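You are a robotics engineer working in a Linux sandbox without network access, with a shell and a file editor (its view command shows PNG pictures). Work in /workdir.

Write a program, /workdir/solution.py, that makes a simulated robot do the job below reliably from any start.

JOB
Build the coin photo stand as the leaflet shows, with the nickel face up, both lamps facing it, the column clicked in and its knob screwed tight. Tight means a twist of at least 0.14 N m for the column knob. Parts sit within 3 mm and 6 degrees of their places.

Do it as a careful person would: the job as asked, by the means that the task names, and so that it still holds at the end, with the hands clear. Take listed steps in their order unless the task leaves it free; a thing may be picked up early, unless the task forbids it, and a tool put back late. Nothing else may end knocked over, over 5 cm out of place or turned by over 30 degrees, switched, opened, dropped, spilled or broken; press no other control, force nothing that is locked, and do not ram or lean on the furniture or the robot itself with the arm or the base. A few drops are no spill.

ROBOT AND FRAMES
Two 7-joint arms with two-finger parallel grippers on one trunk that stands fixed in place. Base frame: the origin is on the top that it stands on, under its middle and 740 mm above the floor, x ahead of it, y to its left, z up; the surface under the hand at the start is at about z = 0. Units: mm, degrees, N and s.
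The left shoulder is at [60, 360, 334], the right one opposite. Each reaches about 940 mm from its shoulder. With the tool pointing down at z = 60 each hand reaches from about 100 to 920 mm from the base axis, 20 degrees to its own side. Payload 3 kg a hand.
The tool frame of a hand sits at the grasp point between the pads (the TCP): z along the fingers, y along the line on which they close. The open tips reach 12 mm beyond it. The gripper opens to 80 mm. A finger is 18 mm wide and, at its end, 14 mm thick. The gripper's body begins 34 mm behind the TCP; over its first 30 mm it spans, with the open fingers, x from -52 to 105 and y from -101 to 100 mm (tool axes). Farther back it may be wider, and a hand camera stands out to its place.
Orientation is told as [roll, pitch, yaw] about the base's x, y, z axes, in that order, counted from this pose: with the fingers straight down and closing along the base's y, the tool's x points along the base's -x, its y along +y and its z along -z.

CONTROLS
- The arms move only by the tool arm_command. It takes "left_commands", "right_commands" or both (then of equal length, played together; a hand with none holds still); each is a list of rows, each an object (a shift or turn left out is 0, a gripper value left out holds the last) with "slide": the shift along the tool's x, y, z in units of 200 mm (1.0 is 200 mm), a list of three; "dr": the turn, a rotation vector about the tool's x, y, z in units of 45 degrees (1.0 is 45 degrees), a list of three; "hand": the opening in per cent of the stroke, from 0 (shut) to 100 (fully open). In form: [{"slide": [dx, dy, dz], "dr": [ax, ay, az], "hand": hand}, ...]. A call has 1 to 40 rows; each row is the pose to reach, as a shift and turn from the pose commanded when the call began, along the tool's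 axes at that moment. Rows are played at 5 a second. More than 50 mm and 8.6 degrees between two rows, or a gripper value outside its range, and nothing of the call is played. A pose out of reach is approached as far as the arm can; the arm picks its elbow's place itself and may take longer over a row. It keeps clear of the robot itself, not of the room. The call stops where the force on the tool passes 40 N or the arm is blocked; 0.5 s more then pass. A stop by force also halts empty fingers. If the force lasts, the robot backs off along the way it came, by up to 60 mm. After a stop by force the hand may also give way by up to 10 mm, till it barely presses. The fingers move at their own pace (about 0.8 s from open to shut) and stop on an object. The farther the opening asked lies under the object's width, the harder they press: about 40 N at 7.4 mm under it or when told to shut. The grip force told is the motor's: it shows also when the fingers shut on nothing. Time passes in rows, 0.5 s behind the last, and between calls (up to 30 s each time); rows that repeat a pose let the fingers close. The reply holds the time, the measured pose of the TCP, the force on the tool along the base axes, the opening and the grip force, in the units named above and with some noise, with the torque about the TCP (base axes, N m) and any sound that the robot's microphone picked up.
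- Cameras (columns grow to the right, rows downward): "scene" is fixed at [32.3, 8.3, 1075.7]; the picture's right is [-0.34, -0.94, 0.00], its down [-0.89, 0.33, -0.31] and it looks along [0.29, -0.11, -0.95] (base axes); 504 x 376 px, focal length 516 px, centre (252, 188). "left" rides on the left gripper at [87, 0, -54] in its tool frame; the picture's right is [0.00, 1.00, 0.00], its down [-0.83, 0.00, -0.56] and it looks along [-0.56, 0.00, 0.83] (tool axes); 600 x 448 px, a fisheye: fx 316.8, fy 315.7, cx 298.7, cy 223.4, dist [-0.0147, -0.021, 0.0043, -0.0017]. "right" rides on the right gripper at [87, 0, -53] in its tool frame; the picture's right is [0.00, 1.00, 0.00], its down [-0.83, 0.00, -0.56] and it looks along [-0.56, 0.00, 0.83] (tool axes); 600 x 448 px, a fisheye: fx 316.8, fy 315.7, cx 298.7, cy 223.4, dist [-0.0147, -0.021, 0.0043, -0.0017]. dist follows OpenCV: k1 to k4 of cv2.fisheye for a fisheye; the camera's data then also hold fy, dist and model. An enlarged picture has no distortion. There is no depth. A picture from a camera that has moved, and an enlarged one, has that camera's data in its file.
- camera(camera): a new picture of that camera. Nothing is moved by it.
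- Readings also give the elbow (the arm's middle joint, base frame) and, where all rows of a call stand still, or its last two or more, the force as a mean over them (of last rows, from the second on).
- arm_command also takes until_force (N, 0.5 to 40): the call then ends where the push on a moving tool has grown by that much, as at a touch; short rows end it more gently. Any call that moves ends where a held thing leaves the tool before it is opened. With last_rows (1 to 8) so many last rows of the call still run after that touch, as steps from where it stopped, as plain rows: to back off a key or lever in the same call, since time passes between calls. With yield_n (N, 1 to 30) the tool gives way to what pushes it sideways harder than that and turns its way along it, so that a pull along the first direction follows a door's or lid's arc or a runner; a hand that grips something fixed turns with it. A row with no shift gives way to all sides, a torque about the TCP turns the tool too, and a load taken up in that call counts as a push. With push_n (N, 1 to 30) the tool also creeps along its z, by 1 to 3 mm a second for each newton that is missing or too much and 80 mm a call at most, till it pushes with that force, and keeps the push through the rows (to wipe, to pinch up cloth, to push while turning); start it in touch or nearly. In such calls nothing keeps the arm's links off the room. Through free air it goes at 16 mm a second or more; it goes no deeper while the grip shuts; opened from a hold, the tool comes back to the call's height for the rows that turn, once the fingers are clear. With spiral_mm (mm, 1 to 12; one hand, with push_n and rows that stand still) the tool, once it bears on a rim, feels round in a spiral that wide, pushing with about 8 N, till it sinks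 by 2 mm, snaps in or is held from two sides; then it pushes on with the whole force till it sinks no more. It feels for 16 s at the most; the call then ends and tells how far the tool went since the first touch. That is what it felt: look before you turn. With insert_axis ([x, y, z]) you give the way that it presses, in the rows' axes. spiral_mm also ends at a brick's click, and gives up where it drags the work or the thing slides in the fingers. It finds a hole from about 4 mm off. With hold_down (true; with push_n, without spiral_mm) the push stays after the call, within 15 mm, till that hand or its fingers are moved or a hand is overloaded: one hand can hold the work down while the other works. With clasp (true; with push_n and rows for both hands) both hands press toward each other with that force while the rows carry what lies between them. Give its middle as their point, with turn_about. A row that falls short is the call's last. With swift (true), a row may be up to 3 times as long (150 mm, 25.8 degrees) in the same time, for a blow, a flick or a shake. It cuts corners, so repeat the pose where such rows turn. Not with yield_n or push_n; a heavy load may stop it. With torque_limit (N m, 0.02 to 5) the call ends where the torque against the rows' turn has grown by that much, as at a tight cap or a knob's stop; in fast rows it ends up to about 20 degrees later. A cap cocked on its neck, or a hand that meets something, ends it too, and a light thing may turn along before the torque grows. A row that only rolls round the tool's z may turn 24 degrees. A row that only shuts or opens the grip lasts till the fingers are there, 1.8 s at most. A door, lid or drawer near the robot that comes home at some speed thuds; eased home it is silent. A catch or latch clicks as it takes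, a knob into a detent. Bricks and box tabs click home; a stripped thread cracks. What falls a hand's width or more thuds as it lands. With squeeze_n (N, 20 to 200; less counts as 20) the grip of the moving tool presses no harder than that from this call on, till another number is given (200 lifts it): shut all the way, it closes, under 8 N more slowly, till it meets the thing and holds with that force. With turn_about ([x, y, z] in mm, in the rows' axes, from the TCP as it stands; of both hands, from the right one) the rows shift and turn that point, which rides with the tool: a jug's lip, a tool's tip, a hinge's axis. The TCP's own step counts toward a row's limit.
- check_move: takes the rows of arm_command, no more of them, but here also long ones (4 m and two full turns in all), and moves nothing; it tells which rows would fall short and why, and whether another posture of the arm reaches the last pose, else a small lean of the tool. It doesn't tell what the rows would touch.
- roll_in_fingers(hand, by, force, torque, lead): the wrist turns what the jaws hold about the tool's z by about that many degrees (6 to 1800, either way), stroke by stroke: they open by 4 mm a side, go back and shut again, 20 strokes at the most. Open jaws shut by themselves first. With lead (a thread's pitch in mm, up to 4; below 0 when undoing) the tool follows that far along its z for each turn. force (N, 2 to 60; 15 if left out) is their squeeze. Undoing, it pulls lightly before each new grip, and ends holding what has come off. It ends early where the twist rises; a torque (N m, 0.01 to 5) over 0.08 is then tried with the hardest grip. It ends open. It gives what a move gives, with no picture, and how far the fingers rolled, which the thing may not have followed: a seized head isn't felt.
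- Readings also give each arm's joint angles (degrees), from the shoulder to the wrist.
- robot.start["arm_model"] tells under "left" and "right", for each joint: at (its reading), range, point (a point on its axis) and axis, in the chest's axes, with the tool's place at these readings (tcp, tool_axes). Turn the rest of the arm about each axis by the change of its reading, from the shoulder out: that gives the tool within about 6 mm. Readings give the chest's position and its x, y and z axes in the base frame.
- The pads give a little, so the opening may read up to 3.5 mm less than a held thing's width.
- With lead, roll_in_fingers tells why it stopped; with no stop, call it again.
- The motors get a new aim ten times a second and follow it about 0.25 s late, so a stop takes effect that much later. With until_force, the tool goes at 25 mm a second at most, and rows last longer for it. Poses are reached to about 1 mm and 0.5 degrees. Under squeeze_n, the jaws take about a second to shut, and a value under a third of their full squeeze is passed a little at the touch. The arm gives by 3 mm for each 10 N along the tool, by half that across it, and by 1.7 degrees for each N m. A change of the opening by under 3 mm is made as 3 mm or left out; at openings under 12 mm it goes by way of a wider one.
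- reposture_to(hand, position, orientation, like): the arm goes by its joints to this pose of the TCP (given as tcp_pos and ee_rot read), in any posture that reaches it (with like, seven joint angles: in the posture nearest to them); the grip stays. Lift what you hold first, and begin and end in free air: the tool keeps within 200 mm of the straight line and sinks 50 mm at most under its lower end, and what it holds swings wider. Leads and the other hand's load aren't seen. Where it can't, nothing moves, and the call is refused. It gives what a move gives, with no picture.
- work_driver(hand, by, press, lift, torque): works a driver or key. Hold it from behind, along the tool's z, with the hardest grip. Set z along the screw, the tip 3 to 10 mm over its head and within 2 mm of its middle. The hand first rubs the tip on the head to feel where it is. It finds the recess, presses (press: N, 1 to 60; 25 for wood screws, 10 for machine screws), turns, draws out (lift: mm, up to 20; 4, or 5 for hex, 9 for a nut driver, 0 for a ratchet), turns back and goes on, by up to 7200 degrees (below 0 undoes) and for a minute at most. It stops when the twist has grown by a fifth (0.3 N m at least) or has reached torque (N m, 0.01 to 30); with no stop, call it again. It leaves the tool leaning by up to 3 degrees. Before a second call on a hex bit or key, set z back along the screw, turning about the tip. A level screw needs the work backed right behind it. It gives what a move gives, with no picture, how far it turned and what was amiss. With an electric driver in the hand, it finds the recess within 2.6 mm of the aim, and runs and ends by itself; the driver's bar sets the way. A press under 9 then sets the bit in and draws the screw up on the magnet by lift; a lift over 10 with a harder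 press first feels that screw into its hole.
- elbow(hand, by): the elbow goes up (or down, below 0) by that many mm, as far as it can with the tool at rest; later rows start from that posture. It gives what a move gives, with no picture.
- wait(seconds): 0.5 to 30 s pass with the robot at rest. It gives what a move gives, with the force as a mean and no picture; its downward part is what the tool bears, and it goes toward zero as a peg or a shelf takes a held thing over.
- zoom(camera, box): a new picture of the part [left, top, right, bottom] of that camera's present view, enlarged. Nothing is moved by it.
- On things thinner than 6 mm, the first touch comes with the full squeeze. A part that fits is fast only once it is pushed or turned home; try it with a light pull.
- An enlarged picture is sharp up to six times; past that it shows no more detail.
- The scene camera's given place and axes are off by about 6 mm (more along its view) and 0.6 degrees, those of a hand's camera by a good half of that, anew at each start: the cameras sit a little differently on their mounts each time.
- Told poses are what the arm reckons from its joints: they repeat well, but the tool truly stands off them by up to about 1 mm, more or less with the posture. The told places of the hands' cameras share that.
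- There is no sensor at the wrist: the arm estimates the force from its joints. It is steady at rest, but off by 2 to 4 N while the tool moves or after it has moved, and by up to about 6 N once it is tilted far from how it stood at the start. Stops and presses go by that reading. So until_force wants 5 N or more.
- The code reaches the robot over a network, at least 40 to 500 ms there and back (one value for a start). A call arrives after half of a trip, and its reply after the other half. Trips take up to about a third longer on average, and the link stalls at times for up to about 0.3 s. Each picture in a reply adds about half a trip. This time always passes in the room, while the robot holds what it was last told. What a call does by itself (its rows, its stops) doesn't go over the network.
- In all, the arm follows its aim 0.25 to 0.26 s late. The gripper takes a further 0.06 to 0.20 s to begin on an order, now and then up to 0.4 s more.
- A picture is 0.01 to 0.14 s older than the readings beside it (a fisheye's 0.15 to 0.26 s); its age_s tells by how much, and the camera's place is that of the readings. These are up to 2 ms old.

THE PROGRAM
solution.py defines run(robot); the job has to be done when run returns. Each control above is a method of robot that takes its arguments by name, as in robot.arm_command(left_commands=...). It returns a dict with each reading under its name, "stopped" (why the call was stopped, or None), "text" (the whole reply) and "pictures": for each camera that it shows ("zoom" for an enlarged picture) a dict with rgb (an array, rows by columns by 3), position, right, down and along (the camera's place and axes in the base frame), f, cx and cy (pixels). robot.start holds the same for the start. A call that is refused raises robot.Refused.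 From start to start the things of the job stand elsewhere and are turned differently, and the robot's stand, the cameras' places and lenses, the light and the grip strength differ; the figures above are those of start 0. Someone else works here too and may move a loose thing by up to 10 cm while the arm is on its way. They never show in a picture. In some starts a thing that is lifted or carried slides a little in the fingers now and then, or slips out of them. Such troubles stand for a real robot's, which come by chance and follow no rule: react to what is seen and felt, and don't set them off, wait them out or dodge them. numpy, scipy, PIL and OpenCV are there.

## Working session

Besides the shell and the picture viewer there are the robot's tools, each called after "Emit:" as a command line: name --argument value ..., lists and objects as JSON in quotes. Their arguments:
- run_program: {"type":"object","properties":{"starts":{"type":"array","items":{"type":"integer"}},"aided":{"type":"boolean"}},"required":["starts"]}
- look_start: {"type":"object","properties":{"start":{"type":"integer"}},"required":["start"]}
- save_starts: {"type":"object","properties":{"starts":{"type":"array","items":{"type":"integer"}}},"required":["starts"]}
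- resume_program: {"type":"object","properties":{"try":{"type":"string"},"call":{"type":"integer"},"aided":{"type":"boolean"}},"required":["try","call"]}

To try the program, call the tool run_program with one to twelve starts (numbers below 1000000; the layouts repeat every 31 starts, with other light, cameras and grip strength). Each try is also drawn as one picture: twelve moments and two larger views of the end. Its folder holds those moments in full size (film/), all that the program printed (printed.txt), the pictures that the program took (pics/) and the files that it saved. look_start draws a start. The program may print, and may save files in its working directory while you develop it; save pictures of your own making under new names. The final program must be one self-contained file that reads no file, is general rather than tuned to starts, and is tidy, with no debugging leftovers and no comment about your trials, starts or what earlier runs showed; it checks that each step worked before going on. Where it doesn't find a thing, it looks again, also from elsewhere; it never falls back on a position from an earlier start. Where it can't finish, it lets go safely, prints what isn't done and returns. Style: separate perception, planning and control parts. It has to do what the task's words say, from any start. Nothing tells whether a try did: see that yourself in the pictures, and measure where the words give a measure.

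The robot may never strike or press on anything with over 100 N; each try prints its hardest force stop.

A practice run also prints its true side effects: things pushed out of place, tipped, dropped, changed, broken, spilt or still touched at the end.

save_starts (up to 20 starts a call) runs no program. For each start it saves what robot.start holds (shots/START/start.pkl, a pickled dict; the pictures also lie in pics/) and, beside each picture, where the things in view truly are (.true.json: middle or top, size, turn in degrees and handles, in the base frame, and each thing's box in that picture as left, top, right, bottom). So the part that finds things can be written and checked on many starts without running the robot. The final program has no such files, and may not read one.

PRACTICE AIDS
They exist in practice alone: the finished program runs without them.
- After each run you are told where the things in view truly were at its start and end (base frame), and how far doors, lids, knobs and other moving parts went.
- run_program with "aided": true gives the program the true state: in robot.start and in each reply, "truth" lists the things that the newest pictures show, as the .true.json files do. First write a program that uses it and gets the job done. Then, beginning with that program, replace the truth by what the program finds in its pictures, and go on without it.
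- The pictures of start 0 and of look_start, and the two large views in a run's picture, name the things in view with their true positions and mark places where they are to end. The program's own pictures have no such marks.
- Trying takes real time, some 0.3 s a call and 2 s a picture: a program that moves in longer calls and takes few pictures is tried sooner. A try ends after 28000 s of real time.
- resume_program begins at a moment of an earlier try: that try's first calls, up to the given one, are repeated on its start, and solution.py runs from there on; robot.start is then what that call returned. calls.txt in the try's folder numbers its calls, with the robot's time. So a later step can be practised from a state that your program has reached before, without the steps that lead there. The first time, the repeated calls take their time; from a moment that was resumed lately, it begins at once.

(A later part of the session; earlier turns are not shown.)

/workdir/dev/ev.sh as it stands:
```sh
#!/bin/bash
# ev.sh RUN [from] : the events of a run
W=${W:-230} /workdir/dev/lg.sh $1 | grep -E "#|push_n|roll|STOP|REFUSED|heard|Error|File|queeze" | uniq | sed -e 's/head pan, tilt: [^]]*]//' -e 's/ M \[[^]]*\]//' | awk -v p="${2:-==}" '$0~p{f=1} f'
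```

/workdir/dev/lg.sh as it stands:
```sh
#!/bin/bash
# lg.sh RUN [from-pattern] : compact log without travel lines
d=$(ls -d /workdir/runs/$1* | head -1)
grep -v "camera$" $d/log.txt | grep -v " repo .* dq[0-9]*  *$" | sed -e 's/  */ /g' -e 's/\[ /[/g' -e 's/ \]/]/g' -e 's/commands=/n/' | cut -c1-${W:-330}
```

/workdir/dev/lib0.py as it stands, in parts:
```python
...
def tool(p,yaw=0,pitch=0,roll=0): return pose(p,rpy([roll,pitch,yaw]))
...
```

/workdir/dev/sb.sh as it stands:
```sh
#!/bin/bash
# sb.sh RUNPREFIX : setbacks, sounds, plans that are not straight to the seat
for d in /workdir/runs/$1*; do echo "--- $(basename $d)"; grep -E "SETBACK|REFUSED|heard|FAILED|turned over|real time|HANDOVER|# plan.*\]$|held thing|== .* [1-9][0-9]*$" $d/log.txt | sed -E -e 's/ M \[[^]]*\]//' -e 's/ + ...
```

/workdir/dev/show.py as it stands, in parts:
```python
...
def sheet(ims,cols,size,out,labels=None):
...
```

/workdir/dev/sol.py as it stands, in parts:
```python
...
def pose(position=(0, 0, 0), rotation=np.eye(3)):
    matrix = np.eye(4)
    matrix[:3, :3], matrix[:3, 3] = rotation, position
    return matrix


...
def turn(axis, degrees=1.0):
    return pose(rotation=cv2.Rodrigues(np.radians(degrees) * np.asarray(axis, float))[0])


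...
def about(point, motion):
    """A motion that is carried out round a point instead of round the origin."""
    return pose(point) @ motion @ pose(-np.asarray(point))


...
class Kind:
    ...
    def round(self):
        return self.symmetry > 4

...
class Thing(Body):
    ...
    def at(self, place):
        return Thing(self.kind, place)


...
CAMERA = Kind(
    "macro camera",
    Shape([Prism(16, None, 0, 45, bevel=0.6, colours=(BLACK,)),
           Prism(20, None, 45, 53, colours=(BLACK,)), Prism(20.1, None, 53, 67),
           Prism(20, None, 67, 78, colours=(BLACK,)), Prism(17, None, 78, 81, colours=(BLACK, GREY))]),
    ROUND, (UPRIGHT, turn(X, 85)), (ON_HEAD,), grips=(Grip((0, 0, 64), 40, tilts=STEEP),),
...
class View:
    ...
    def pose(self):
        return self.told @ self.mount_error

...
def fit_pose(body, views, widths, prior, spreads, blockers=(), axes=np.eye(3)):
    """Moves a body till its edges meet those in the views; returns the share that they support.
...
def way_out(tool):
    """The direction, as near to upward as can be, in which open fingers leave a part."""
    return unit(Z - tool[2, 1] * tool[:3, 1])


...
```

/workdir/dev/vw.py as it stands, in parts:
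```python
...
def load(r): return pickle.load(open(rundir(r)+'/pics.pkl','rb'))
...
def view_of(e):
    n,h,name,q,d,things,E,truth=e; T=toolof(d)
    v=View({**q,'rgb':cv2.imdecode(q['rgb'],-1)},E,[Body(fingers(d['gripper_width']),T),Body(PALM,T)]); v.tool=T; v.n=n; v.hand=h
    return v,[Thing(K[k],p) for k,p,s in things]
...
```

Emit:
run_program --starts '[38,41,43,39,42,35]'

```text
start 38: the program ran to its end; ended at 920 s after 536 calls; force stops 0; side effects: none; picture: runs/029_start38/film.png
truly, at the start (base frame, mm): photo stand base middle [309.0, 40.0, 20.0], turned 25.0 degrees; coin stage middle [275.0, 240.0, 18.0], turned -90.0 degrees; nickel capsule middle [253.0, 357.0, 13.0], turned 145.0 degrees; diffuser tube middle [385.0, 240.0, 28.0], turned -90.0 degrees; plug-in lamp middle [229.0, 409.0, 36.0], turned 8.0 degrees; plug-in lamp middle [405.0, 389.0, 44.0], turned 170.0 degrees; height spacer middle [443.0, -253.0, 46.0], turned 65.0 degrees; camera arm middle [249.0, -151.0, 18.0], turned 62.0 degrees; macro camera middle [308.0, -295.0, 49.0], turned -116.0 degrees; square column middle [405.0, -155.0, 80.0], turned -90.0 degrees; column knob middle [218.0, -270.0, 18.0], turned -158.0 degrees; photo stand leaflet middle [619.0, -4.0, 133.0], turned -93.0 degrees; stage parts board middle [335.0, 295.0, 11.0], turned -90.0 degrees
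truly, at the end (base frame, mm): photo stand base middle [309.0, 40.0, 20.0], turned 25.0 degrees; coin stage middle [318.0, 21.0, 28.0], turned -36.0 degrees; nickel capsule middle [318.0, 21.0, 39.0], turned -116.0 degrees; diffuser tube middle [318.0, 20.0, 44.0], turned 10.0 degrees; plug-in lamp middle [258.0, -8.0, 46.0], turned 116.0 degrees; plug-in lamp middle [378.0, 48.0, 46.0], turned -65.0 degrees; height spacer middle [285.0, 90.0, 78.0], turned 25.0 degrees; camera arm middle [302.0, 54.0, 125.0], turned 24.0 degrees; macro camera middle [317.0, 20.0, 130.0], turned -1.0 degrees; column knob middle [285.0, 90.0, 146.0], turned -74.0 degrees
The stand is built.

start 41: the program ran to its end; ended at 1401 s after 841 calls; force stops 29, the hardest at 100 N; side effects: none; picture: runs/029_start41/film.png
truly, at the start (base frame, mm): photo stand base middle [273.0, -163.0, 20.0], turned -85.0 degrees; coin stage middle [246.0, 70.0, 18.0], turned -54.0 degrees; nickel capsule middle [320.0, 230.0, 5.0], turned -79.0 degrees; diffuser tube middle [347.0, 33.0, 28.0], turned 79.0 degrees; plug-in lamp middle [208.0, 196.0, 36.0], turned -10.0 degrees; plug-in lamp middle [506.0, 140.0, 8.0], turned -109.0 degrees; height spacer middle [504.0, -442.0, 16.0], turned 0.0 degrees; camera arm middle [321.0, -426.0, 18.0], turned 11.0 degrees; macro camera middle [354.0, -534.0, 49.0], turned 122.0 degrees; square column middle [388.0, -377.0, 80.0], turned -79.0 degrees; column knob middle [225.0, -525.0, 18.0], turned -96.0 degrees; photo stand leaflet middle [624.0, -150.0, 133.0], turned -94.0 degrees; camera parts board middle [332.0, -455.0, 14.0], turned -79.0 degrees; stage parts board middle [335.0, 95.0, 11.0], turned -90.0 degrees
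truly, at the end (base frame, mm): photo stand base middle [270.0, -166.0, 20.0], turned -86.0 degrees; coin stage middle [249.0, -168.0, 28.0], turned 72.0 degrees; nickel capsule middle [250.0, -168.0, 39.0], turned -58.0 degrees; diffuser tube middle [250.0, -168.0, 44.0], turned 114.0 degrees; plug-in lamp middle [253.0, -233.0, 46.0], turned -176.0 degrees; plug-in lamp middle [244.0, -102.0, 46.0], turned 4.0 degrees; height spacer middle [324.0, -162.0, 78.0], turned 94.0 degrees; camera arm middle [283.0, -165.0, 123.0], turned -86.0 degrees; macro camera middle [240.0, -159.0, 163.0], turned -21.0 degrees; column knob middle [323.0, -162.0, 147.0], turned -113.0 degrees
Stopped: a step failed too often. Not done: the last check.

start 43: the program ran to its end; ended at 932 s after 598 calls; force stops 0; side effects: none; picture: runs/029_start43/film.png
truly, at the start (base frame, mm): photo stand base middle [365.0, -56.0, 20.0], turned -93.0 degrees; coin stage middle [239.0, 131.0, 18.0], turned 44.0 degrees; nickel capsule middle [239.0, 308.0, 10.0], turned -71.0 degrees; diffuser tube middle [330.0, 121.0, 28.0], turned -67.0 degrees; plug-in lamp middle [308.0, 219.0, 44.0], turned -126.0 degrees; plug-in lamp middle [419.0, 212.0, 44.0], turned -146.0 degrees; height spacer middle [280.0, -455.0, 16.0], turned 61.0 degrees; camera arm middle [342.0, -304.0, 18.0], turned 15.0 degrees; macro camera middle [255.0, -275.0, 49.0], turned -2.0 degrees; square column middle [405.0, -230.0, 80.0], turned -88.0 degrees; column knob middle [253.0, -351.0, 18.0], turned 115.0 degrees; photo stand leaflet middle [610.0, -109.0, 133.0], turned -99.0 degrees; camera parts board middle [337.0, -298.0, 14.0], turned -88.0 degrees; stage parts board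 middle [335.0, 195.0, 11.0], turned -90.0 degrees
truly, at the end (base frame, mm): photo stand base middle [365.0, -56.0, 20.0], turned -93.0 degrees; coin stage middle [343.0, -55.0, 28.0], turned 12.0 degrees; nickel capsule middle [343.0, -55.0, 39.0], turned -89.0 degrees; diffuser tube middle [343.0, -55.0, 44.0], turned 47.0 degrees; plug-in lamp middle [347.0, 11.0, 46.0], turned -3.0 degrees; plug-in lamp middle [339.0, -121.0, 46.0], turned 176.0 degrees; height spacer middle [419.0, -60.0, 78.0], turned -3.0 degrees; camera arm middle [380.0, -57.0, 125.0], turned -94.0 degrees; macro camera middle [343.0, -54.0, 130.0], turned -82.0 degrees; column knob middle [420.0, -59.0, 146.0], turned -53.0 degrees
The stand is built.

start 39: the program ran to its end; ended at 736 s after 496 calls; force stops 0; side effects: none; picture: runs/029_start39/film.png
truly, at the start (base frame, mm): photo stand base middle [320.0, 67.0, 20.0], turned -175.0 degrees; coin stage middle [236.0, 221.0, 18.0], turned 59.0 degrees; nickel capsule middle [243.0, 315.0, 13.0], turned 45.0 degrees; diffuser tube middle [356.0, 277.0, 28.0], turned -169.0 degrees; plug-in lamp middle [262.0, 418.0, 36.0], turned 3.0 degrees; plug-in lamp middle [310.0, 192.0, 44.0], turned 154.0 degrees; height spacer middle [160.0, -81.0, 38.0], turned 180.0 degrees; camera arm middle [318.0, -130.0, 18.0], turned 177.0 degrees; macro camera middle [349.0, -308.0, 49.0], turned 60.0 degrees; square column middle [405.0, -155.0, 80.0], turned -90.0 degrees; column knob middle [242.0, -308.0, 18.0], turned -14.0 degrees; photo stand leaflet middle [628.0, 51.0, 133.0], turned -83.0 degrees; camera parts board middle [335.0, -220.0, 14.0], turned -90.0 degrees; stage parts board middle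 [335.0, 295.0, 11.0], turned -90.0 degrees
truly, at the end (base frame, mm): photo stand base middle [320.0, 67.0, 20.0], turned -175.0 degrees; coin stage middle [319.0, 88.0, 28.0], turned -39.0 degrees; nickel capsule middle [319.0, 88.0, 39.0], turned 139.0 degrees; diffuser tube middle [318.0, 89.0, 44.0], turned 2.0 degrees; plug-in lamp middle [253.0, 83.0, 46.0], turned 95.0 degrees; plug-in lamp middle [384.0, 95.0, 46.0], turned -85.0 degrees; height spacer middle [325.0, 12.0, 78.0], turned -175.0 degrees; camera arm middle [322.0, 52.0, 125.0], turned -176.0 degrees; macro camera middle [319.0, 89.0, 130.0], turned 80.0 degrees; column knob middle [325.0, 12.0, 146.0], turned 36.0 degrees; stage parts board middle [335.0, 295.0, 11.0], turned -90.0 degrees; camera parts board middle [335.0, -220.0, 14.0], turned -90.0 degrees; photo stand leaflet middle [628.0, 51.0, 133.0], turned -83.0 degrees
The stand is built.

start 42: the program ran to its end; ended at 1530 s after 857 calls; force stops 0; side effects: none; picture: runs/029_start42/film.png
truly, at the start (base frame, mm): photo stand base middle [324.0, -67.0, 20.0], turned -161.0 degrees; coin stage middle [306.0, 128.0, 18.0], turned -177.0 degrees; nickel capsule middle [294.0, 289.0, 13.0], turned -174.0 degrees; diffuser tube middle [385.0, 140.0, 28.0], turned -90.0 degrees; plug-in lamp middle [219.0, 332.0, 36.0], turned -104.0 degrees; plug-in lamp middle [392.0, 359.0, 18.0], turned 97.0 degrees; height spacer middle [400.0, -379.0, 46.0], turned -76.0 degrees; camera arm middle [271.0, -280.0, 18.0], turned -74.0 degrees; macro camera middle [332.0, -423.0, 49.0], turned 47.0 degrees; square column middle [403.0, -253.0, 80.0], turned -91.0 degrees; column knob middle [235.0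, -418.0, 18.0], turned 80.0 degrees; photo stand leaflet middle [611.0, -95.0, 133.0], turned -89.0 degrees; camera parts board middle [331.0, -317.0, 14.0], turned -91.0 degrees; stage parts board middle [335.0, 195.0, 11.0], turned -90.0 degrees
truly, at the end (base frame, mm): photo stand base middle [324.0, -67.0, 20.0], turned -161.0 degrees; coin stage middle [316.0, -46.0, 28.0], turned -8.0 degrees; nickel capsule middle [316.0, -46.0, 39.0], turned 25.0 degrees; diffuser tube middle [317.0, -47.0, 44.0], turned 169.0 degrees; plug-in lamp middle [378.0, -24.0, 46.0], turned -71.0 degrees; plug-in lamp middle [254.0, -68.0, 46.0], turned 109.0 degrees; height spacer middle [342.0, -119.0, 78.0], turned -161.0 degrees; camera arm middle [329.0, -81.0, 125.0], turned -162.0 degrees; macro camera middle [318.0, -47.0, 130.0], turned 52.0 degrees; column knob middle [342.0, -119.0, 146.0], turned 38.0 degrees
The stand is built.

start 35: the program ran to its end; ended at 1254 s after 744 calls; force stops 0; side effects: none; picture: runs/029_start35/film.png
truly, at the start (base frame, mm): photo stand base middle [365.0, -139.0, 20.0], turned -95.0 degrees; coin stage middle [275.0, 40.0, 18.0], turned -90.0 degrees; nickel capsule middle [202.0, 227.0, 5.0], turned -147.0 degrees; diffuser tube middle [350.0, 24.0, 28.0], turned -146.0 degrees; plug-in lamp middle [339.0, 258.0, 8.0], turned -40.0 degrees; plug-in lamp middle [427.0, 147.0, 44.0], turned -178.0 degrees; height spacer middle [264.0, -316.0, 46.0], turned -173.0 degrees; camera arm middle [205.0, -335.0, 16.0], turned 4.0 degrees; macro camera middle [355.0, -445.0, 49.0], turned 6.0 degrees; square column middle [405.0, -355.0, 80.0], turned -90.0 degrees; column knob middle [284.0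, -510.0, 18.0], turned -13.0 degrees; photo stand leaflet middle [612.0, -205.0, 133.0], turned -78.0 degrees; camera parts board middle [335.0, -420.0, 14.0], turned -90.0 degrees; stage parts board middle [335.0, 95.0, 11.0], turned -90.0 degrees
truly, at the end (base frame, mm): photo stand base middle [365.0, -139.0, 20.0], turned -95.0 degrees; coin stage middle [343.0, -137.0, 28.0], turned -80.0 degrees; nickel capsule middle [343.0, -137.0, 39.0], turned -2.0 degrees; diffuser tube middle [343.0, -137.0, 44.0], turned 44.0 degrees; plug-in lamp middle [348.0, -71.0, 46.0], turned -5.0 degrees; plug-in lamp middle [337.0, -203.0, 46.0], turned 175.0 degrees; height spacer middle [419.0, -144.0, 78.0], turned 176.0 degrees; camera arm middle [380.0, -140.0, 125.0], turned -96.0 degrees; macro camera middle [343.0, -136.0, 130.0], turned 17.0 degrees; square column middle [419.0, -144.0, 78.0], turned -5.0 degrees; column knob middle [419.0, -144.0, 146.0], turned -63.0 degrees
The stand is built.
```

```bash
cd /workdir && dev/sb.sh 029_start41 | uniq | head -70
```

```text
--- 029_start41
 # plan [505.53 138.3 8.39] [ 0.95 -0.32 0. ] left 14.99 16.08 75.0 [549.9 179.83 0. ]
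 # == lamp 1
336 t477 arm_ r heard: snap
383 reposture_to REFUSED
 # plan [ 226.43 -522.79 16.98] [-0. 0. 1.] right 15.0 11.66 15.0 [ 450. -100. 0.]
457 reposture_to REFUSED
 # == knob 1
563 t966 arm_ r heard: pop
 # SETBACK the macro camera is not where it was
 # SETBACK the column doesn't click in
 # == review 1
613 t1038 arm_ l heard: snap stops so far: 5, the hardest at 77 N stopped in row 6 (left hand): the force on the tool passed its l
614 t1040 arm_ l heard: pop stops so far: 5, the hardest at 77 N
 # SETBACK the column doesn't click in
 # == review 2
 # SETBACK the column doesn't click in
 # == review 3
630 t1065 arm_ l heard: snap stops so far: 11, the hardest at 77 N stopped in row 8 (left hand): the force on the tool passed its 
632 t1069 repo l heard: pop stops so far: 11, the hardest at 77 N
 # SETBACK the lamp is not where it was
 # == review 4
683 reposture_to REFUSED
 # plan [ 292.84 -307.86 17.51] [ 0.3 -0.95 0. ] right 15.0 17.61 75.0 [350.1 300.17 0. ]
 # == review 5
779 t1302 arm_ l heard: snap stops so far: 13, the hardest at 77 N stopped in row 3 (left hand): the force on the tool passed its 
780 t1304 arm_ l heard: pop stops so far: 13, the hardest at 77 N
 # SETBACK the column doesn't click in
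 # == review 6
 # SETBACK the column doesn't click in
 # == review 7
 # SETBACK the column doesn't click in
 # == review 8
806 t1345 arm_ l heard: snap stops so far: 20, the hardest at 100 N stopped in row 5 (left hand): the force on the tool passed its
807 t1347 arm_ l heard: pop stops so far: 20, the hardest at 100 N
 # SETBACK the column doesn't click in
 # == review 9
 # SETBACK the column doesn't click in
 # == review 10
824 t1374 arm_ l heard: snap stops so far: 26, the hardest at 100 N stopped in row 4 (left hand): the force on the tool passed its
825 t1376 arm_ l heard: pop stops so far: 26, the hardest at 100 N
 # SETBACK the column doesn't click in
 # == review 11
 # SETBACK the column doesn't click in
 # FAILED Traceback (most recent call last):
 # real time 2058.26 cpu 136.73
```

```bash
cd /workdir && W=230 dev/ev.sh 029_start41 "== macro camera 0" | head -70
```

```text
 # == macro camera 0
 # inspect 0.71 [2.69 0.01 -0.3]
 # plan [356.01 -534.15 47.92] [0. -0. 1.] right 30.03 8.67 30.04 seat
 # inspect 0.71 [-2.95 -0.18 0.46]
545 t942 arm_ r n4 queeze_n=40.0 [357.6 -535.1 75.9] [0. 30. -15.] w 39.6 g 28.7 F [-0.9 0.3 2.] 
 # held 0.71 [1.93 -1.59 0.61 -0.25 0.16 -0.15]
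 # base 0.58 [1. -0.67 -0.17 0.03 0.04 0.22]
 # guide 0.73 [-0.35 0.8 -0.09 0.13 0.09 -0.67]
 # held 0.69 [-0.19 -0.1 0.16 0.02 2.52 -0.01]
 # base 0.61 [0.05 0.28 0.04 0. -0. 0.01]
 # guide 0.66 [0.02 0.64 -0.13 0.27 0.24 -1.63]
 # miss [0.35 0.18 -0.]
561 t960 arm_ r n9 il_force=9 [252.4 -160.4 199.9] [-0. 28. 49.] w 39.6 g 28.2 F [0.6 0.5 -1.8] STOP 
 # down [-0.68 0.54 42.21 0.13 0.06 -0.09]
563 t966 arm_ r n21 push_n=14.0 [252.4 -159.9 153.9] [-0. 27. 49.] w 39.6 g 28.3 F [-5.9 1.6 11.8] heard: pop
 # held 0.68 [0.33 -0.31 0.2 0.34 -0.11 0.18]
 # gap [-0.47 -0.25 -3.92 -0.43 -0.14 -0.1]
 # seated 0.69 [0.42 -1.49 -4.32 -2.91 -2.52 0.]
 # seated 0.41 [1.32 -2.1 -4.69 -5.03 -2.21 0.01]
 # seated 0.48 [-0.09 -1.42 -3.62 -2.98 -2.37 -0.]
 # SETBACK the macro camera is not where it was
 # == review 0
 # seated 0.54 [-1.83 0.73 -3.74 2.16 -1.07 0.]
600 t1016 arm_ l n10 il_force=9 [328.5 -158.8 169.4] [-0. 0. 4.] w 0.0 g 23.4 F [-2.6 -2.5 2.7] STOP 
602 t1019 arm_ l n8 push_n=30 [329.5 -160.5 169.] [-0. -0. 5.] w 0.0 g 0.0 F [-0.1 -3.3 6.2] STOP stops so far: 1, the hardest at 40 N stopped in row 5 (left hand): the force on the tool passed its limit at 40 
603 t1020 arm_ l n8 push_n=30 [330. -162.5 169.2] [-0. -0. 5.] w 0.0 g 0.4 F [-2.6 -1.7 7.] STOP stops so far: 2, the hardest at 43 N stopped in row 5 (left hand): the force on the tool passed its limit at 43 N 
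604 t1023 arm_ l n11 il_force=36.0 [331.9 -164.7 169.] [-0. -0. 5.] w 0.0 g 0.0 F [1.3 -2.2 6.3] STOP stops so far: 3, the hardest at 46 N stopped in row 10 (left hand): the force on the tool passed its limit a
 # SETBACK the column doesn't click in
 # == review 1
610 t1033 arm_ l n10 il_force=9 [327.9 -159.9 169.2] [0. -0. 5.] w 0.0 g 22.8 F [-2.9 -2. 0.8] STOP stops so far: 3, the hardest at 46 N
612 t1036 arm_ l n8 push_n=30 [329. -161.3 169.5] [0. -0. 5.] w 0.7 g 0.1 F [-2.5 -2.1 -0.2] STOP stops so far: 4, the hardest at 46 N stopped in row 5 (left hand): the force on the tool passed its limit at 40 
613 t1038 arm_ l n8 push_n=30 [326.4 -164.6 168.] [0. 0. 5.] w 0.0 g 0.0 F [-2.2 -3.2 1.5] STOP heard: snap stops so far: 5, the hardest at 77 N stopped in row 6 (left hand): the force on the tool passed its lim
614 t1040 arm_ l n7 [327.5 -159.5 199.7] [-0. -0. 5.] w 0.0 g 0.0 F [-1.2 -1.3 -0.8] heard: pop stops so far: 5, the hardest at 77 N
 # SETBACK the column doesn't click in
 # == review 2
618 t1045 arm_ l n10 il_force=9 [327.9 -159.7 169.1] [0. 0. 5.] w 0.0 g 23.2 F [-6.9 6.2 17.5] STOP stops so far: 5, the hardest at 77 N
620 t1048 arm_ l n8 push_n=30 [329.9 -161.8 169.3] [0. 0. 5.] w 0.0 g 0.0 F [-1.9 -1.4 1.7] STOP stops so far: 7, the hardest at 77 N stopped in row 5 (left hand): the force on the tool passed its limit at 48 N
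621 t1050 arm_ l n8 push_n=30 [331.1 -163.1 169.] [-0. -0. 5.] w 0.0 g 0.5 F [-3.7 -0.9 5.5] STOP stops so far: 8, the hardest at 77 N stopped in row 3 (left hand): the force on the tool passed its limit at 40 N
622 t1052 arm_ l n10 il_force=36.0 [332.5 -165. 169.2] [-0. -0. 5.] w 0.0 g 0.5 F [-1.5 -1.8 2.6] STOP stops so far: 9, the hardest at 77 N stopped in row 8 (left hand): the force on the tool passed its limit a
 # SETBACK the column doesn't click in
 # == review 3
628 t1062 arm_ l n11 il_force=9 [328.4 -159.6 169.6] [0. -0. 5.] w 0.0 g 22.6 F [-1.3 -2.1 0.] STOP stops so far: 10, the hardest at 77 N
630 t1065 arm_ l n8 push_n=30 [330.9 -161.2 168.1] [0. -0. 5.] w 0.0 g 0.0 F [-4.5 -2.2 0.] STOP heard: snap stops so far: 11, the hardest at 77 N stopped in row 8 (left hand): the force on the tool passed its l
632 t1069 repo l [284.8 -146.5 233.6] [-5. -4. -43.] q [41,6,24,128,1,40,21] w 0.0 g 0.0 F [-0.5 -3.8 -0.9] dq5 heard: pop stops so far: 11, the hardest at 77 N
 # seated 0.8 [2.69 -1.04 -0.17 0.09 0.37 0.]
 # seated 0.83 [1.47 0.28 0.26 0.55 0.41 0.01]
 # seated 0.16 [0.04 -0.05 17.45 -0.15 0.19 -0.27]
 # seated 0.14 [-0.02 -0.07 4.08 -0.69 0.19 0.13]
 # seated 0.16 [1.66 -1.86 5.67 -1.93 -0.01 3.63]
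 # SETBACK the lamp is not where it was
 # == review 4
 # seated 0.14 [0.21 -0.56 4.44 -1.19 -0.51 -0.15]
 # found lamp 0.55 [292.57 -307.54 17.61] [0.3 -0.95 0.02]
683 reposture_to REFUSED it found no way there; nothing moved {'position': [248.0, 207.0, 648.0], 'orientation': [17.0, -11.0, -105.0], 'like': [25.0, -58.0, 3.0, 122.0, 9.0, 97.0, -73.0]}
684 # check every row is in reach
 # inspect 0.73 [1.41 -0.43 0.26]
 # plan [292.84 -307.86 17.51] [0.3 -0.95 0.] right 15.0 17.61 75.0 [350.1 300.17 0.]
 # inspect 0.86 [3.59 -2.3 0.35]
704 t1194 arm_ r n4 queeze_n=60 [302.4 -330. 18.4] [0. -15. 107.] w 15.8 g 28.6 F [0.1 0.3 1.7] stops so far: 11, the hardest at 77 N
 # held 0.82 [-1.94 -1.54 1.42 -0.48 0.39 0.49]
 # miss [-0.19 -0.15 -0.]
719 t1218 arm_ r n7 il_force=9 [352.6 301. 60.7] [1. 75. -28.] w 15.8 g 29.6 F [0.8 -1.4 -0.7] STOP stops so far: 11, the hardest at 77 N
 # down [0.52 0.12 1.73 0. -0.21 0.05]
 # == lamp 0
 # inspect 0.86 [-0.11 -0.22 0.]
 # plan [349.89 299.78 36.] [-0. 0. 1.] left 30.01 10.46 30.0 seat
 # inspect 0.9 [-0.07 0.41 0.25]
742 t1253 arm_ l n4 queeze_n=60 [350. 300.6 57.2] [0. -30. -120.] w 36.0 g 28.9 F [-2.3 -2.6 1.6] stops so far: 11, the hardest at 77 N
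 # held 0.86 [1.31 -0.62 -1.07 -0.37 -1.43 0.18]
 # base 0.7 [0.13 -3.17 -0.01 -0.06 -0.04 -0.74]
```

```bash
cd /workdir && grep -E "^(54[5-9]|55[0-9]|56[0-9]) " runs/029_start41/log.txt | sed -E 's/ +/ /g' | cut -c1-170; for r in runs/026* runs/029*; do sed -n '/== macro camera/,/== review/p' $r/log.txt | grep -E "held|guide|miss|down|gap|push_n" | tail -6 | sed -E 's/ +/ /g; s/ # //; s/\[ /[/g' | cut -c1-60 | tr '\n' '|'; echo; done; cd dev; export OMP_NUM_THREADS=1; python3 vw.py 029_start41 558 559
```

```text
545 t942 arm_ r commands=4 queeze_n=40.0 [ 357.6 -535.1 75.9] [ 0. 30. -15.] w 39.6 g 28.7 F [-0.9 0.3 2. ] M [-0.21 -0.22 0.1 ] 
546 t944 arm_ r commands=7 [ 357.2 -535. 105.6] [ 0. 30. -15.] w 39.6 g 28.4 F [ 0.5 -0.5 -4.9] M [-0.02 0.16 0.11] 
547 t945 arm_ r commands=2 [ 357.1 -534.7 135.5] [ 0. 30. -15.] w 39.6 g 29.2 F [-1.2 0.4 -2.7] M [-0.12 -0.02 0.12] 
548 t947 repo r [ 376.3 -316. 221. ] [ 2. 30. 18.] q [7,-12,3,147,-2,74,-8] w 39.6 g 29.4 F [-0.3 -0.4 -2.5] M [-0.02 -0.04 0.25] dq0 
549 t949 repo r [ 252.6 -162.3 291.8] [ 0. 30. 49.] q [33,-26,13,149,3,87,-7] w 39.6 g 28.9 F [ 0. 0.9 -2.8] M [-0.12 -0.04 0.11] dq1 
550 t950 repo r [ 252.3 -162.5 231.8] [-0. 30. 49.] q [32,-21,14,154,3,77,-6] w 39.6 g 28.6 F [-0.9 1. 0.4] M [-0.01 -0.24 0.2 ] dq1 
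552 camera
555 t954 arm_ r commands=4 [ 253. -160.2 212.4] [-0. 30. 49.] w 39.6 g 28.9 F [ 1.7 0. -1. ] M [-0.02 0.1 -0.04] 
557 camera
560 t958 arm_ r commands=1 [ 252.8 -160.4 209.2] [-0. 28. 50.] w 39.6 g 29.3 F [-1. -0.2 -0.4] M [ 0.06 -0.16 0.09] 
561 t960 arm_ r commands=9 il_force=9 [ 252.4 -160.4 199.9] [-0. 28. 49.] w 39.6 g 28.2 F [ 0.6 0.5 -1.8] M [-0.09 -0.02 0.1 ] STOP 
563 t966 arm_ r commands=21 push_n=14.0 [ 252.4 -159.9 153.9] [-0. 27. 49.] w 39.6 g 28.3 F [-5.9 1.6 11.8] M [-0.16 -0.18 0.12] heard: pop
565 camera
568 t971 arm_ r commands=1 [ 252.2 -160. 155. ] [-0. 27. 49.] w 52.5 g 0.1 F [1.1 1.8 0. ] M [-0.13 0.02 0.09] 
569 t972 arm_ r commands=6 [ 252.7 -160.2 180.4] [-0. 27. 49.] w 52.5 g 0.0 F [ 0.3 1.6 -2.5] M [-0.29 -0.11 0.09] 
held 0.71 [-4.02 0.17 2.7 0.01 -0.01 0.03]|guide 0.81 [-0.04 0.9 -0.05 -0.03 -0.01 -1.01]|held 0.68 [-0.67 -0.11 0.46 -0.01 0.79 -0.06]|guide 0.83 [0.07 0.91 -0.1 -0.03 -0.08 -0.95]|miss [-0.39 -0.17 -0. ]|down [-0.16 0.07 0.6 0.22 0.12 -0.12]|
held 0.72 [-0.65 0.29 0.18 0.08 -0.32 -0. ]|guide 0.7 [-0.65 0.69 -0.4 0.34 -0.11 -0.67]|held 0.71 [-0.05 0.11 0.17 0.03 0.06 0. ]|guide 0.75 [-0.62 1.11 -0.91 0.69 -0.14 -0.71]|miss [0.61 0.16 -0. ]|down [-0.32 0.3 1.43 -0.08 -0.31 -0.15]|
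held 0.77 [-0.91 1.35 0.57 -0.21 -0.06 0. ]|guide 0.75 [-0.85 0.98 -0.49 0.36 0.03 -1.03]|held 0.74 [-0.02 -0.18 0.07 0.03 0.38 -0. ]|guide 0.79 [-0.78 1.3 -0.99 0.61 0.03 -0.97]|miss [-0.25 -0.31 -0. ]|down [-0.14 0.22 0.62 -0.08 0.05 -0.07]|
held 0.77 [-1.04 0.26 0.82 0.12 0.25 0.45]|guide 0.79 [0.36 1.67 -0.24 0.02 -0.02 -0.74]|held 0.78 [-0.2 -0.16 -0.33 0.06 -0.03 0.23]|guide 0.73 [0.06 1.57 -0.5 0.01 -0.03 -0.76]|miss [-0.29 0.65 -0. ]|down [-0. 0.05 0.86 -0.18 0.05 0.07]|
held 0.71 [0.04 0.61 0.27 0.12 -0.17 0.03]|guide 0.72 [-0.29 0. -0.44 0.28 0.04 -0.37]|held 0.7 [-0.04 -0.04 0.16 0.06 0.04 0.02]|guide 0.76 [-0.22 -0.11 -0.86 0.48 0.04 -0.35]|miss [0.26 0.3 -0. ]|down [0.01 0.64 0.44 0.21 -0.01 0.02]|
held 0.74 [-0.36 0.29 -0.45 -0.06 -0.48 0. ]|guide 0.78 [-0.43 0.29 -0.65 0.37 -0.05 -0.5 ]|held 0.75 [0.41 -0.08 0.36 -0.02 0.09 -0. ]|guide 0.84 [-0.45 0.17 -1.06 0.56 -0.05 -0.5 ]|miss [0.27 0.27 -0. ]|down [0.14 -0.02 0.42 -0.21 0.02 0.23]|
held 0.79 [0.19 0.21 -0.93 0.21 -1.11 -0.06]|guide 0.81 [-0.54 0.26 -0.56 0.13 0.01 -0.99]|held 0.75 [-0.1 0.15 0.75 0.04 -0.16 -0.01]|guide 0.84 [-0.36 -0.1 -1.21 0.25 0.01 -0.96]|miss [0.22 0.02 -0. ]|down [-0.11 0.22 0.58 0.04 -0.28 0.19]|
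held 0.69 [-0.35 -0.23 0.08 0.17 -0.42 0. ]|guide 0.73 [-0.38 0.05 -0.62 0.26 0.02 -0.71]|held 0.7 [0.02 0.29 -0.15 0. 0.06 0. ]|guide 0.83 [-0.15 -0.06 -1.08 0.48 0.05 -0.72]|miss [-0.19 0.22 -0. ]|down [0.33 -0.05 0.69 0.15 -0.14 -0.01]|
held 0.75 [0.13 -0.07 -0.08 -0.08 -0.49 -0. ]|guide 0.75 [0.08 0.22 -0.52 0.4 -0.01 -0.59]|held 0.74 [0.22 0.4 -0. 0. 0.26 0. ]|guide 0.83 [0.01 0.53 -1.05 0.73 0.01 -0.6 ]|miss [0.31 -0.38 -0. ]|down [-0.47 0.13 0.68 -0.05 -0.08 -0.01]|
guide 0.66 [0.02 0.64 -0.13 0.27 0.24 -1.63]|miss [0.35 0.18 -0. ]|down [-0.68 0.54 42.21 0.13 0.06 -0.09]|563 t966 arm_ r commands=21 push_n=14.0 [252.4 -159.9 153.9]|held 0.68 [0.33 -0.31 0.2 0.34 -0.11 0.18]|gap [-0.47 -0.25 -3.92 -0.43 -0.14 -0.1 ]|
held 0.76 [-0.36 0.41 0.13 0.41 -0.38 -0.11]|guide 0.75 [-0.74 0.48 -0.68 0.61 -0.08 -1.56]|held 0.76 [0.11 0.12 -0.06 0.11 0.08 -0.03]|guide 0.83 [-0.84 0.99 -1.23 0.99 -0.08 -1.54]|miss [-0.33 0.18 -0. ]|down [-0.09 -0.19 1.03 0.04 -0.11 -0.27]|
held 0.73 [0.1 -0.35 -0.44 -0.17 -0.5 0. ]|guide 0.78 [-0.43 0.12 -0.61 0.31 -0.02 -0.34]|held 0.72 [-0.2 0.17 -0.1 0.04 -0.04 0. ]|guide 0.85 [-0.49 0.1 -1.06 0.48 -0.01 -0.43]|miss [0.04 0.4 -0. ]|down [0.23 -0. 0.77 -0.15 -0.03 -0.13]|
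```

View /workdir/dev/m.png

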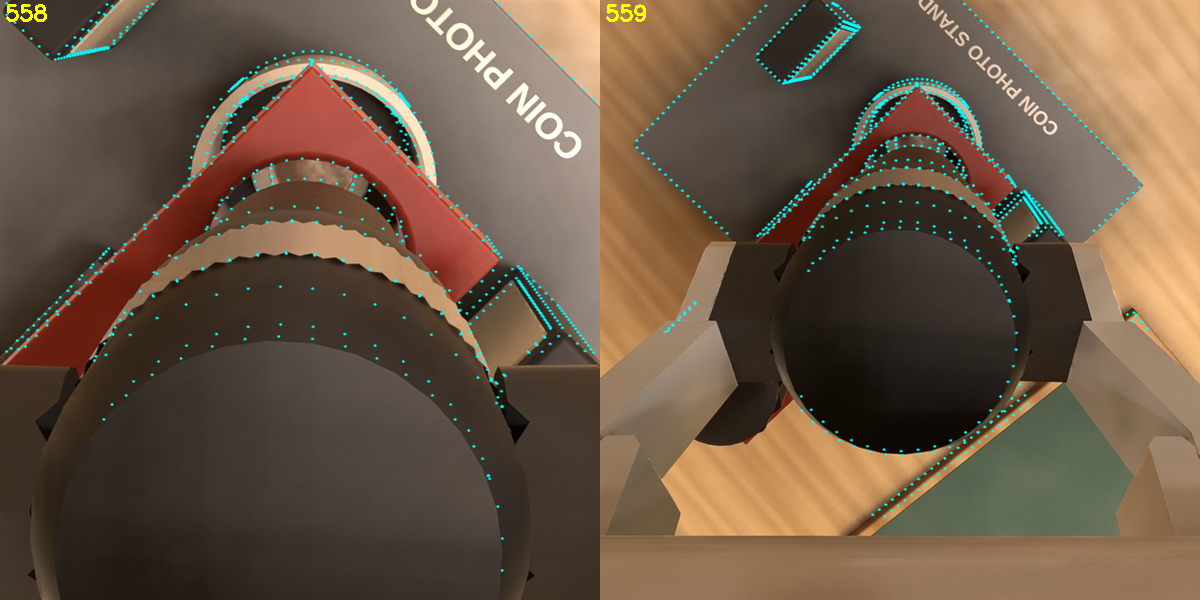

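```bash
cd /workdir && cat > solution.py <<'E'
import numpy as np
def run(robot):
    down=np.array([np.sin(np.radians(28)),0,np.cos(np.radians(28))])
    z0=robot.start["right_tcp_pos"]
    def step(mm):
        r=robot.arm_command(right_commands=[{"slide":list(down*mm/200)}]*3)
        h=[l for l in r["text"].split("\n") if "heard" in l]
        print(np.round(np.array(r["right_tcp_pos"])-z0,1).tolist(),r["right_force"],*h); return h
    for mm in [3,1,1,1,1,1,1,1,2,6,10,10,8,2]+[1]*16:
        if step(mm): break
E
```

```text
(no output)
```

Emit:
resume_program --try "029_start41" --call 560

```text
start 41: the program ran to its end; ended at 972 s after 11 calls; force stops 0; side effects: ps camera is still touched; picture: runs/030_start41/film.png
truly, at the start (base frame, mm): photo stand base middle [273.0, -163.0, 20.0], turned -85.0 degrees; coin stage middle [246.0, 70.0, 18.0], turned -54.0 degrees; nickel capsule middle [320.0, 230.0, 5.0], turned -79.0 degrees; diffuser tube middle [347.0, 33.0, 28.0], turned 79.0 degrees; plug-in lamp middle [208.0, 196.0, 36.0], turned -10.0 degrees; plug-in lamp middle [506.0, 140.0, 8.0], turned -109.0 degrees; height spacer middle [504.0, -442.0, 16.0], turned 0.0 degrees; camera arm middle [321.0, -426.0, 18.0], turned 11.0 degrees; macro camera middle [354.0, -534.0, 49.0], turned 122.0 degrees; square column middle [388.0, -377.0, 80.0], turned -79.0 degrees; column knob middle [225.0, -525.0, 18.0], turned -96.0 degrees; photo stand leaflet middle [624.0, -150.0, 133.0], turned -94.0 degrees; camera parts board middle [332.0, -455.0, 14.0], turned -79.0 degrees; stage parts board middle [335.0, 95.0, 11.0], turned -90.0 degrees
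truly, at the end (base frame, mm): photo stand base middle [273.0, -163.0, 20.0], turned -85.0 degrees; coin stage middle [250.0, -165.0, 28.0], turned 71.0 degrees; nickel capsule middle [250.0, -166.0, 39.0], turned -59.0 degrees; diffuser tube middle [251.0, -164.0, 44.0], turned 113.0 degrees; plug-in lamp middle [256.0, -230.0, 46.0], turned -175.0 degrees; plug-in lamp middle [246.0, -99.0, 46.0], turned 5.0 degrees; height spacer middle [327.0, -159.0, 78.0], turned 95.0 degrees; camera arm middle [286.0, -165.0, 123.0], turned -84.0 degrees; macro camera middle [242.0, -175.0, 161.0], turned -174.0 degrees; square column middle [327.0, -160.0, 79.0], turned -85.0 degrees; column knob middle [325.0, -161.0, 147.0], turned -120.0 degrees; camera parts board middle [332.0, -455.0, 14.0], turned -79.0 degrees; stage parts board middle [335.0, 95.0, 11.0], turned -90.0 degrees; photo stand leaflet middle [624.0, -150.0, 133.0], turned -94.0 degrees
[-1.6, -2.4, -1.8] [-0.1, -0.4, -1.2]
[-2.4, -3.0, -1.9] [0.1, 1.0, -1.7]
[-3.3, -3.2, -3.1] [1.3, 1.1, -1.3]
[-3.3, -3.2, -3.1] [1.4, 1.2, -1.2]
[-3.2, -4.8, -4.0] [0.5, 2.9, -0.6]
[-3.4, -5.0, -3.9] [1.9, 3.2, 0.0]
[-4.1, -5.4, -4.8] [3.6, 2.8, 0.4]
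[-4.7, -6.0, -5.3] [5.2, 2.5, 0.4]
[-5.6, -7.1, -5.9] [5.0, 0.9, 0.1]
[-8.6, -11.0, -9.8] [4.5, 1.8, 0.2]
[-13.6, -16.9, -14.2] [5.7, 2.7, 2.9] heard: pop
```

```bash
cd /workdir && sed -i 's/down=np.array(\[np.sin/down=np.array([-np.sin/' solution.py
```

```text
(no output)
```

Emit:
resume_program --try "029_start41" --call 560

```text
start 41: the program ran to its end; ended at 962 s after 3 calls; force stops 0; side effects: ps camera is still touched; picture: runs/031_start41/film.png
truly, at the start (base frame, mm): photo stand base middle [273.0, -163.0, 20.0], turned -85.0 degrees; coin stage middle [246.0, 70.0, 18.0], turned -54.0 degrees; nickel capsule middle [320.0, 230.0, 5.0], turned -79.0 degrees; diffuser tube middle [347.0, 33.0, 28.0], turned 79.0 degrees; plug-in lamp middle [208.0, 196.0, 36.0], turned -10.0 degrees; plug-in lamp middle [506.0, 140.0, 8.0], turned -109.0 degrees; height spacer middle [504.0, -442.0, 16.0], turned 0.0 degrees; camera arm middle [321.0, -426.0, 18.0], turned 11.0 degrees; macro camera middle [354.0, -534.0, 49.0], turned 122.0 degrees; square column middle [388.0, -377.0, 80.0], turned -79.0 degrees; column knob middle [225.0, -525.0, 18.0], turned -96.0 degrees; photo stand leaflet middle [624.0, -150.0, 133.0], turned -94.0 degrees; camera parts board middle [332.0, -455.0, 14.0], turned -79.0 degrees; stage parts board middle [335.0, 95.0, 11.0], turned -90.0 degrees
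truly, at the end (base frame, mm): photo stand base middle [273.0, -163.0, 20.0], turned -86.0 degrees; coin stage middle [251.0, -165.0, 28.0], turned 71.0 degrees; nickel capsule middle [251.0, -166.0, 39.0], turned -59.0 degrees; diffuser tube middle [251.0, -164.0, 44.0], turned 113.0 degrees; plug-in lamp middle [256.0, -230.0, 46.0], turned -175.0 degrees; plug-in lamp middle [246.0, -99.0, 46.0], turned 5.0 degrees; height spacer middle [327.0, -158.0, 78.0], turned 94.0 degrees; camera arm middle [286.0, -162.0, 123.0], turned -86.0 degrees; macro camera middle [252.0, -162.0, 171.0], turned -174.0 degrees; column knob middle [325.0, -158.0, 149.0], turned -121.0 degrees; stage parts board middle [335.0, 95.0, 11.0], turned -90.0 degrees; camera parts board middle [332.0, -455.0, 14.0], turned -79.0 degrees; photo stand leaflet middle [624.0, -150.0, 133.0], turned -94.0 degrees
[0.1, 0.4, -0.2] [-1.0, -1.5, 9.8]
[0.3, 0.7, -0.3] [-2.2, -1.5, 12.9]
[-0.3, 0.1, -3.2] [-1.1, 2.1, 5.9] heard: pop
```

```bash
cd /workdir/dev && export OMP_NUM_THREADS=1 && cat > t23.py <<'E'
from vw import *
P={e[0]:e for e in load('029_start41')}
ims=[]
for ns in ((553,554,552),(558,559,557),(566,567,565)):
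    V=[view_of(P[n])[0] for n in ns]; th=view_of(P[ns[0]])[1]; tool=V[0].tool
    part=next(t for t in th if t.kind is CAMERA); bl=[t.bulk for t in th if t is not part]
    print(ns,'tcp-bottom',tool[2,3]-part.pose[2,3])
    axes, expected = tool[:3, :3], part.pose
    for slid, tipped in ((0, 0), (2,0),(4, 0),(7,0), (9, 0), (15, 0), (2, 8), (2, -8)):
        trial = part.at(pose(-slid * way_out(tool)) @ about(tool[:3, 3], turn(axes[:, 1], tipped)) @ expected)
        support = fit_pose(trial, V, (2, 1.2, 0.7, 0.45), trial.pose, (2, 1, 2, 0.7, 3, 0.7), bl, axes)
        print('  ',slid,tipped,round(support,2),(tool[2,3]-trial.pose[2,3]).round(1),trial.pose[:3,3],trial.pose[:3,2])
    ims.append(V[1].rgb)
sheet(ims,3,(600,600),'m.png')
E
python3 t23.py
```

```text
(553, 554, 552) tcp-bottom 68.58834749337501
   0 0 0.71 68.1 [ 249.81 -166.89  163.86] [0.01 0.   1.  ]
   2 0 0.71 68.3 [ 249.82 -166.88  163.75] [0.01 0.   1.  ]
   4 0 0.71 68.3 [ 249.82 -166.87  163.67] [0.01 0.   1.  ]
   7 0 0.7 68.5 [ 249.84 -166.86  163.46] [0.01 0.   1.  ]
   9 0 0.7 68.7 [ 249.86 -166.86  163.33] [0.01 0.   1.  ]
   15 0 0.43 80.1 [ 251.14 -165.47  151.93] [-0.02 -0.02  1.  ]
   2 8 0.67 68.4 [ 247.16 -168.4   163.64] [0.04 0.02 1.  ]
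   2 -8 0.54 67.4 [ 253.63 -162.58  164.63] [-0.05 -0.06  1.  ]
(558, 559, 557) tcp-bottom 68.16534224438354
   0 0 0.69 68.1 [ 249.11 -166.67  144.26] [0.03 0.03 1.  ]
   2 0 0.69 68.2 [ 249.11 -166.66  144.19] [0.03 0.03 1.  ]
   4 0 0.69 68.3 [ 249.09 -166.63  144.11] [0.03 0.03 1.  ]
   7 0 0.65 69.0 [ 249.15 -166.54  143.42] [0.03 0.03 1.  ]
   9 0 0.51 77.7 [ 249.88 -165.9   134.65] [0.01 0.01 1.  ]
   15 0 0.41 87.7 [ 251.13 -164.59  124.74] [-0.01 -0.01  1.  ]
   2 8 0.68 68.1 [ 249.13 -167.    144.28] [0.03 0.04 1.  ]
   2 -8 0.48 66.5 [ 254.89 -160.24  145.92] [-0.08 -0.08  0.99]
(566, 567, 565) tcp-bottom 68.38391309904003
   0 0 0.68 68.4 [ 250.96 -164.96   85.49] [-0.01  0.    1.  ]
   2 0 0.68 68.5 [ 250.98 -164.93   85.43] [-0.01  0.    1.  ]
   4 0 0.68 68.5 [ 251.01 -164.92   85.37] [-0.01  0.    1.  ]
   7 0 0.48 67.5 [ 254.46 -160.79   86.45] [-0.07 -0.07  0.99]
   9 0 0.48 67.4 [ 253.91 -161.48   86.52] [-0.07 -0.07  1.  ]
   15 0 0.54 83.3 [ 256.18 -158.64   70.59] [-0.09 -0.1   0.99]
   2 8 0.65 67.9 [ 248.41 -167.99   85.96] [0.03 0.04 1.  ]
   2 -8 0.45 66.0 [ 254.83 -159.89   87.85] [-0.09 -0.1   0.99]
```

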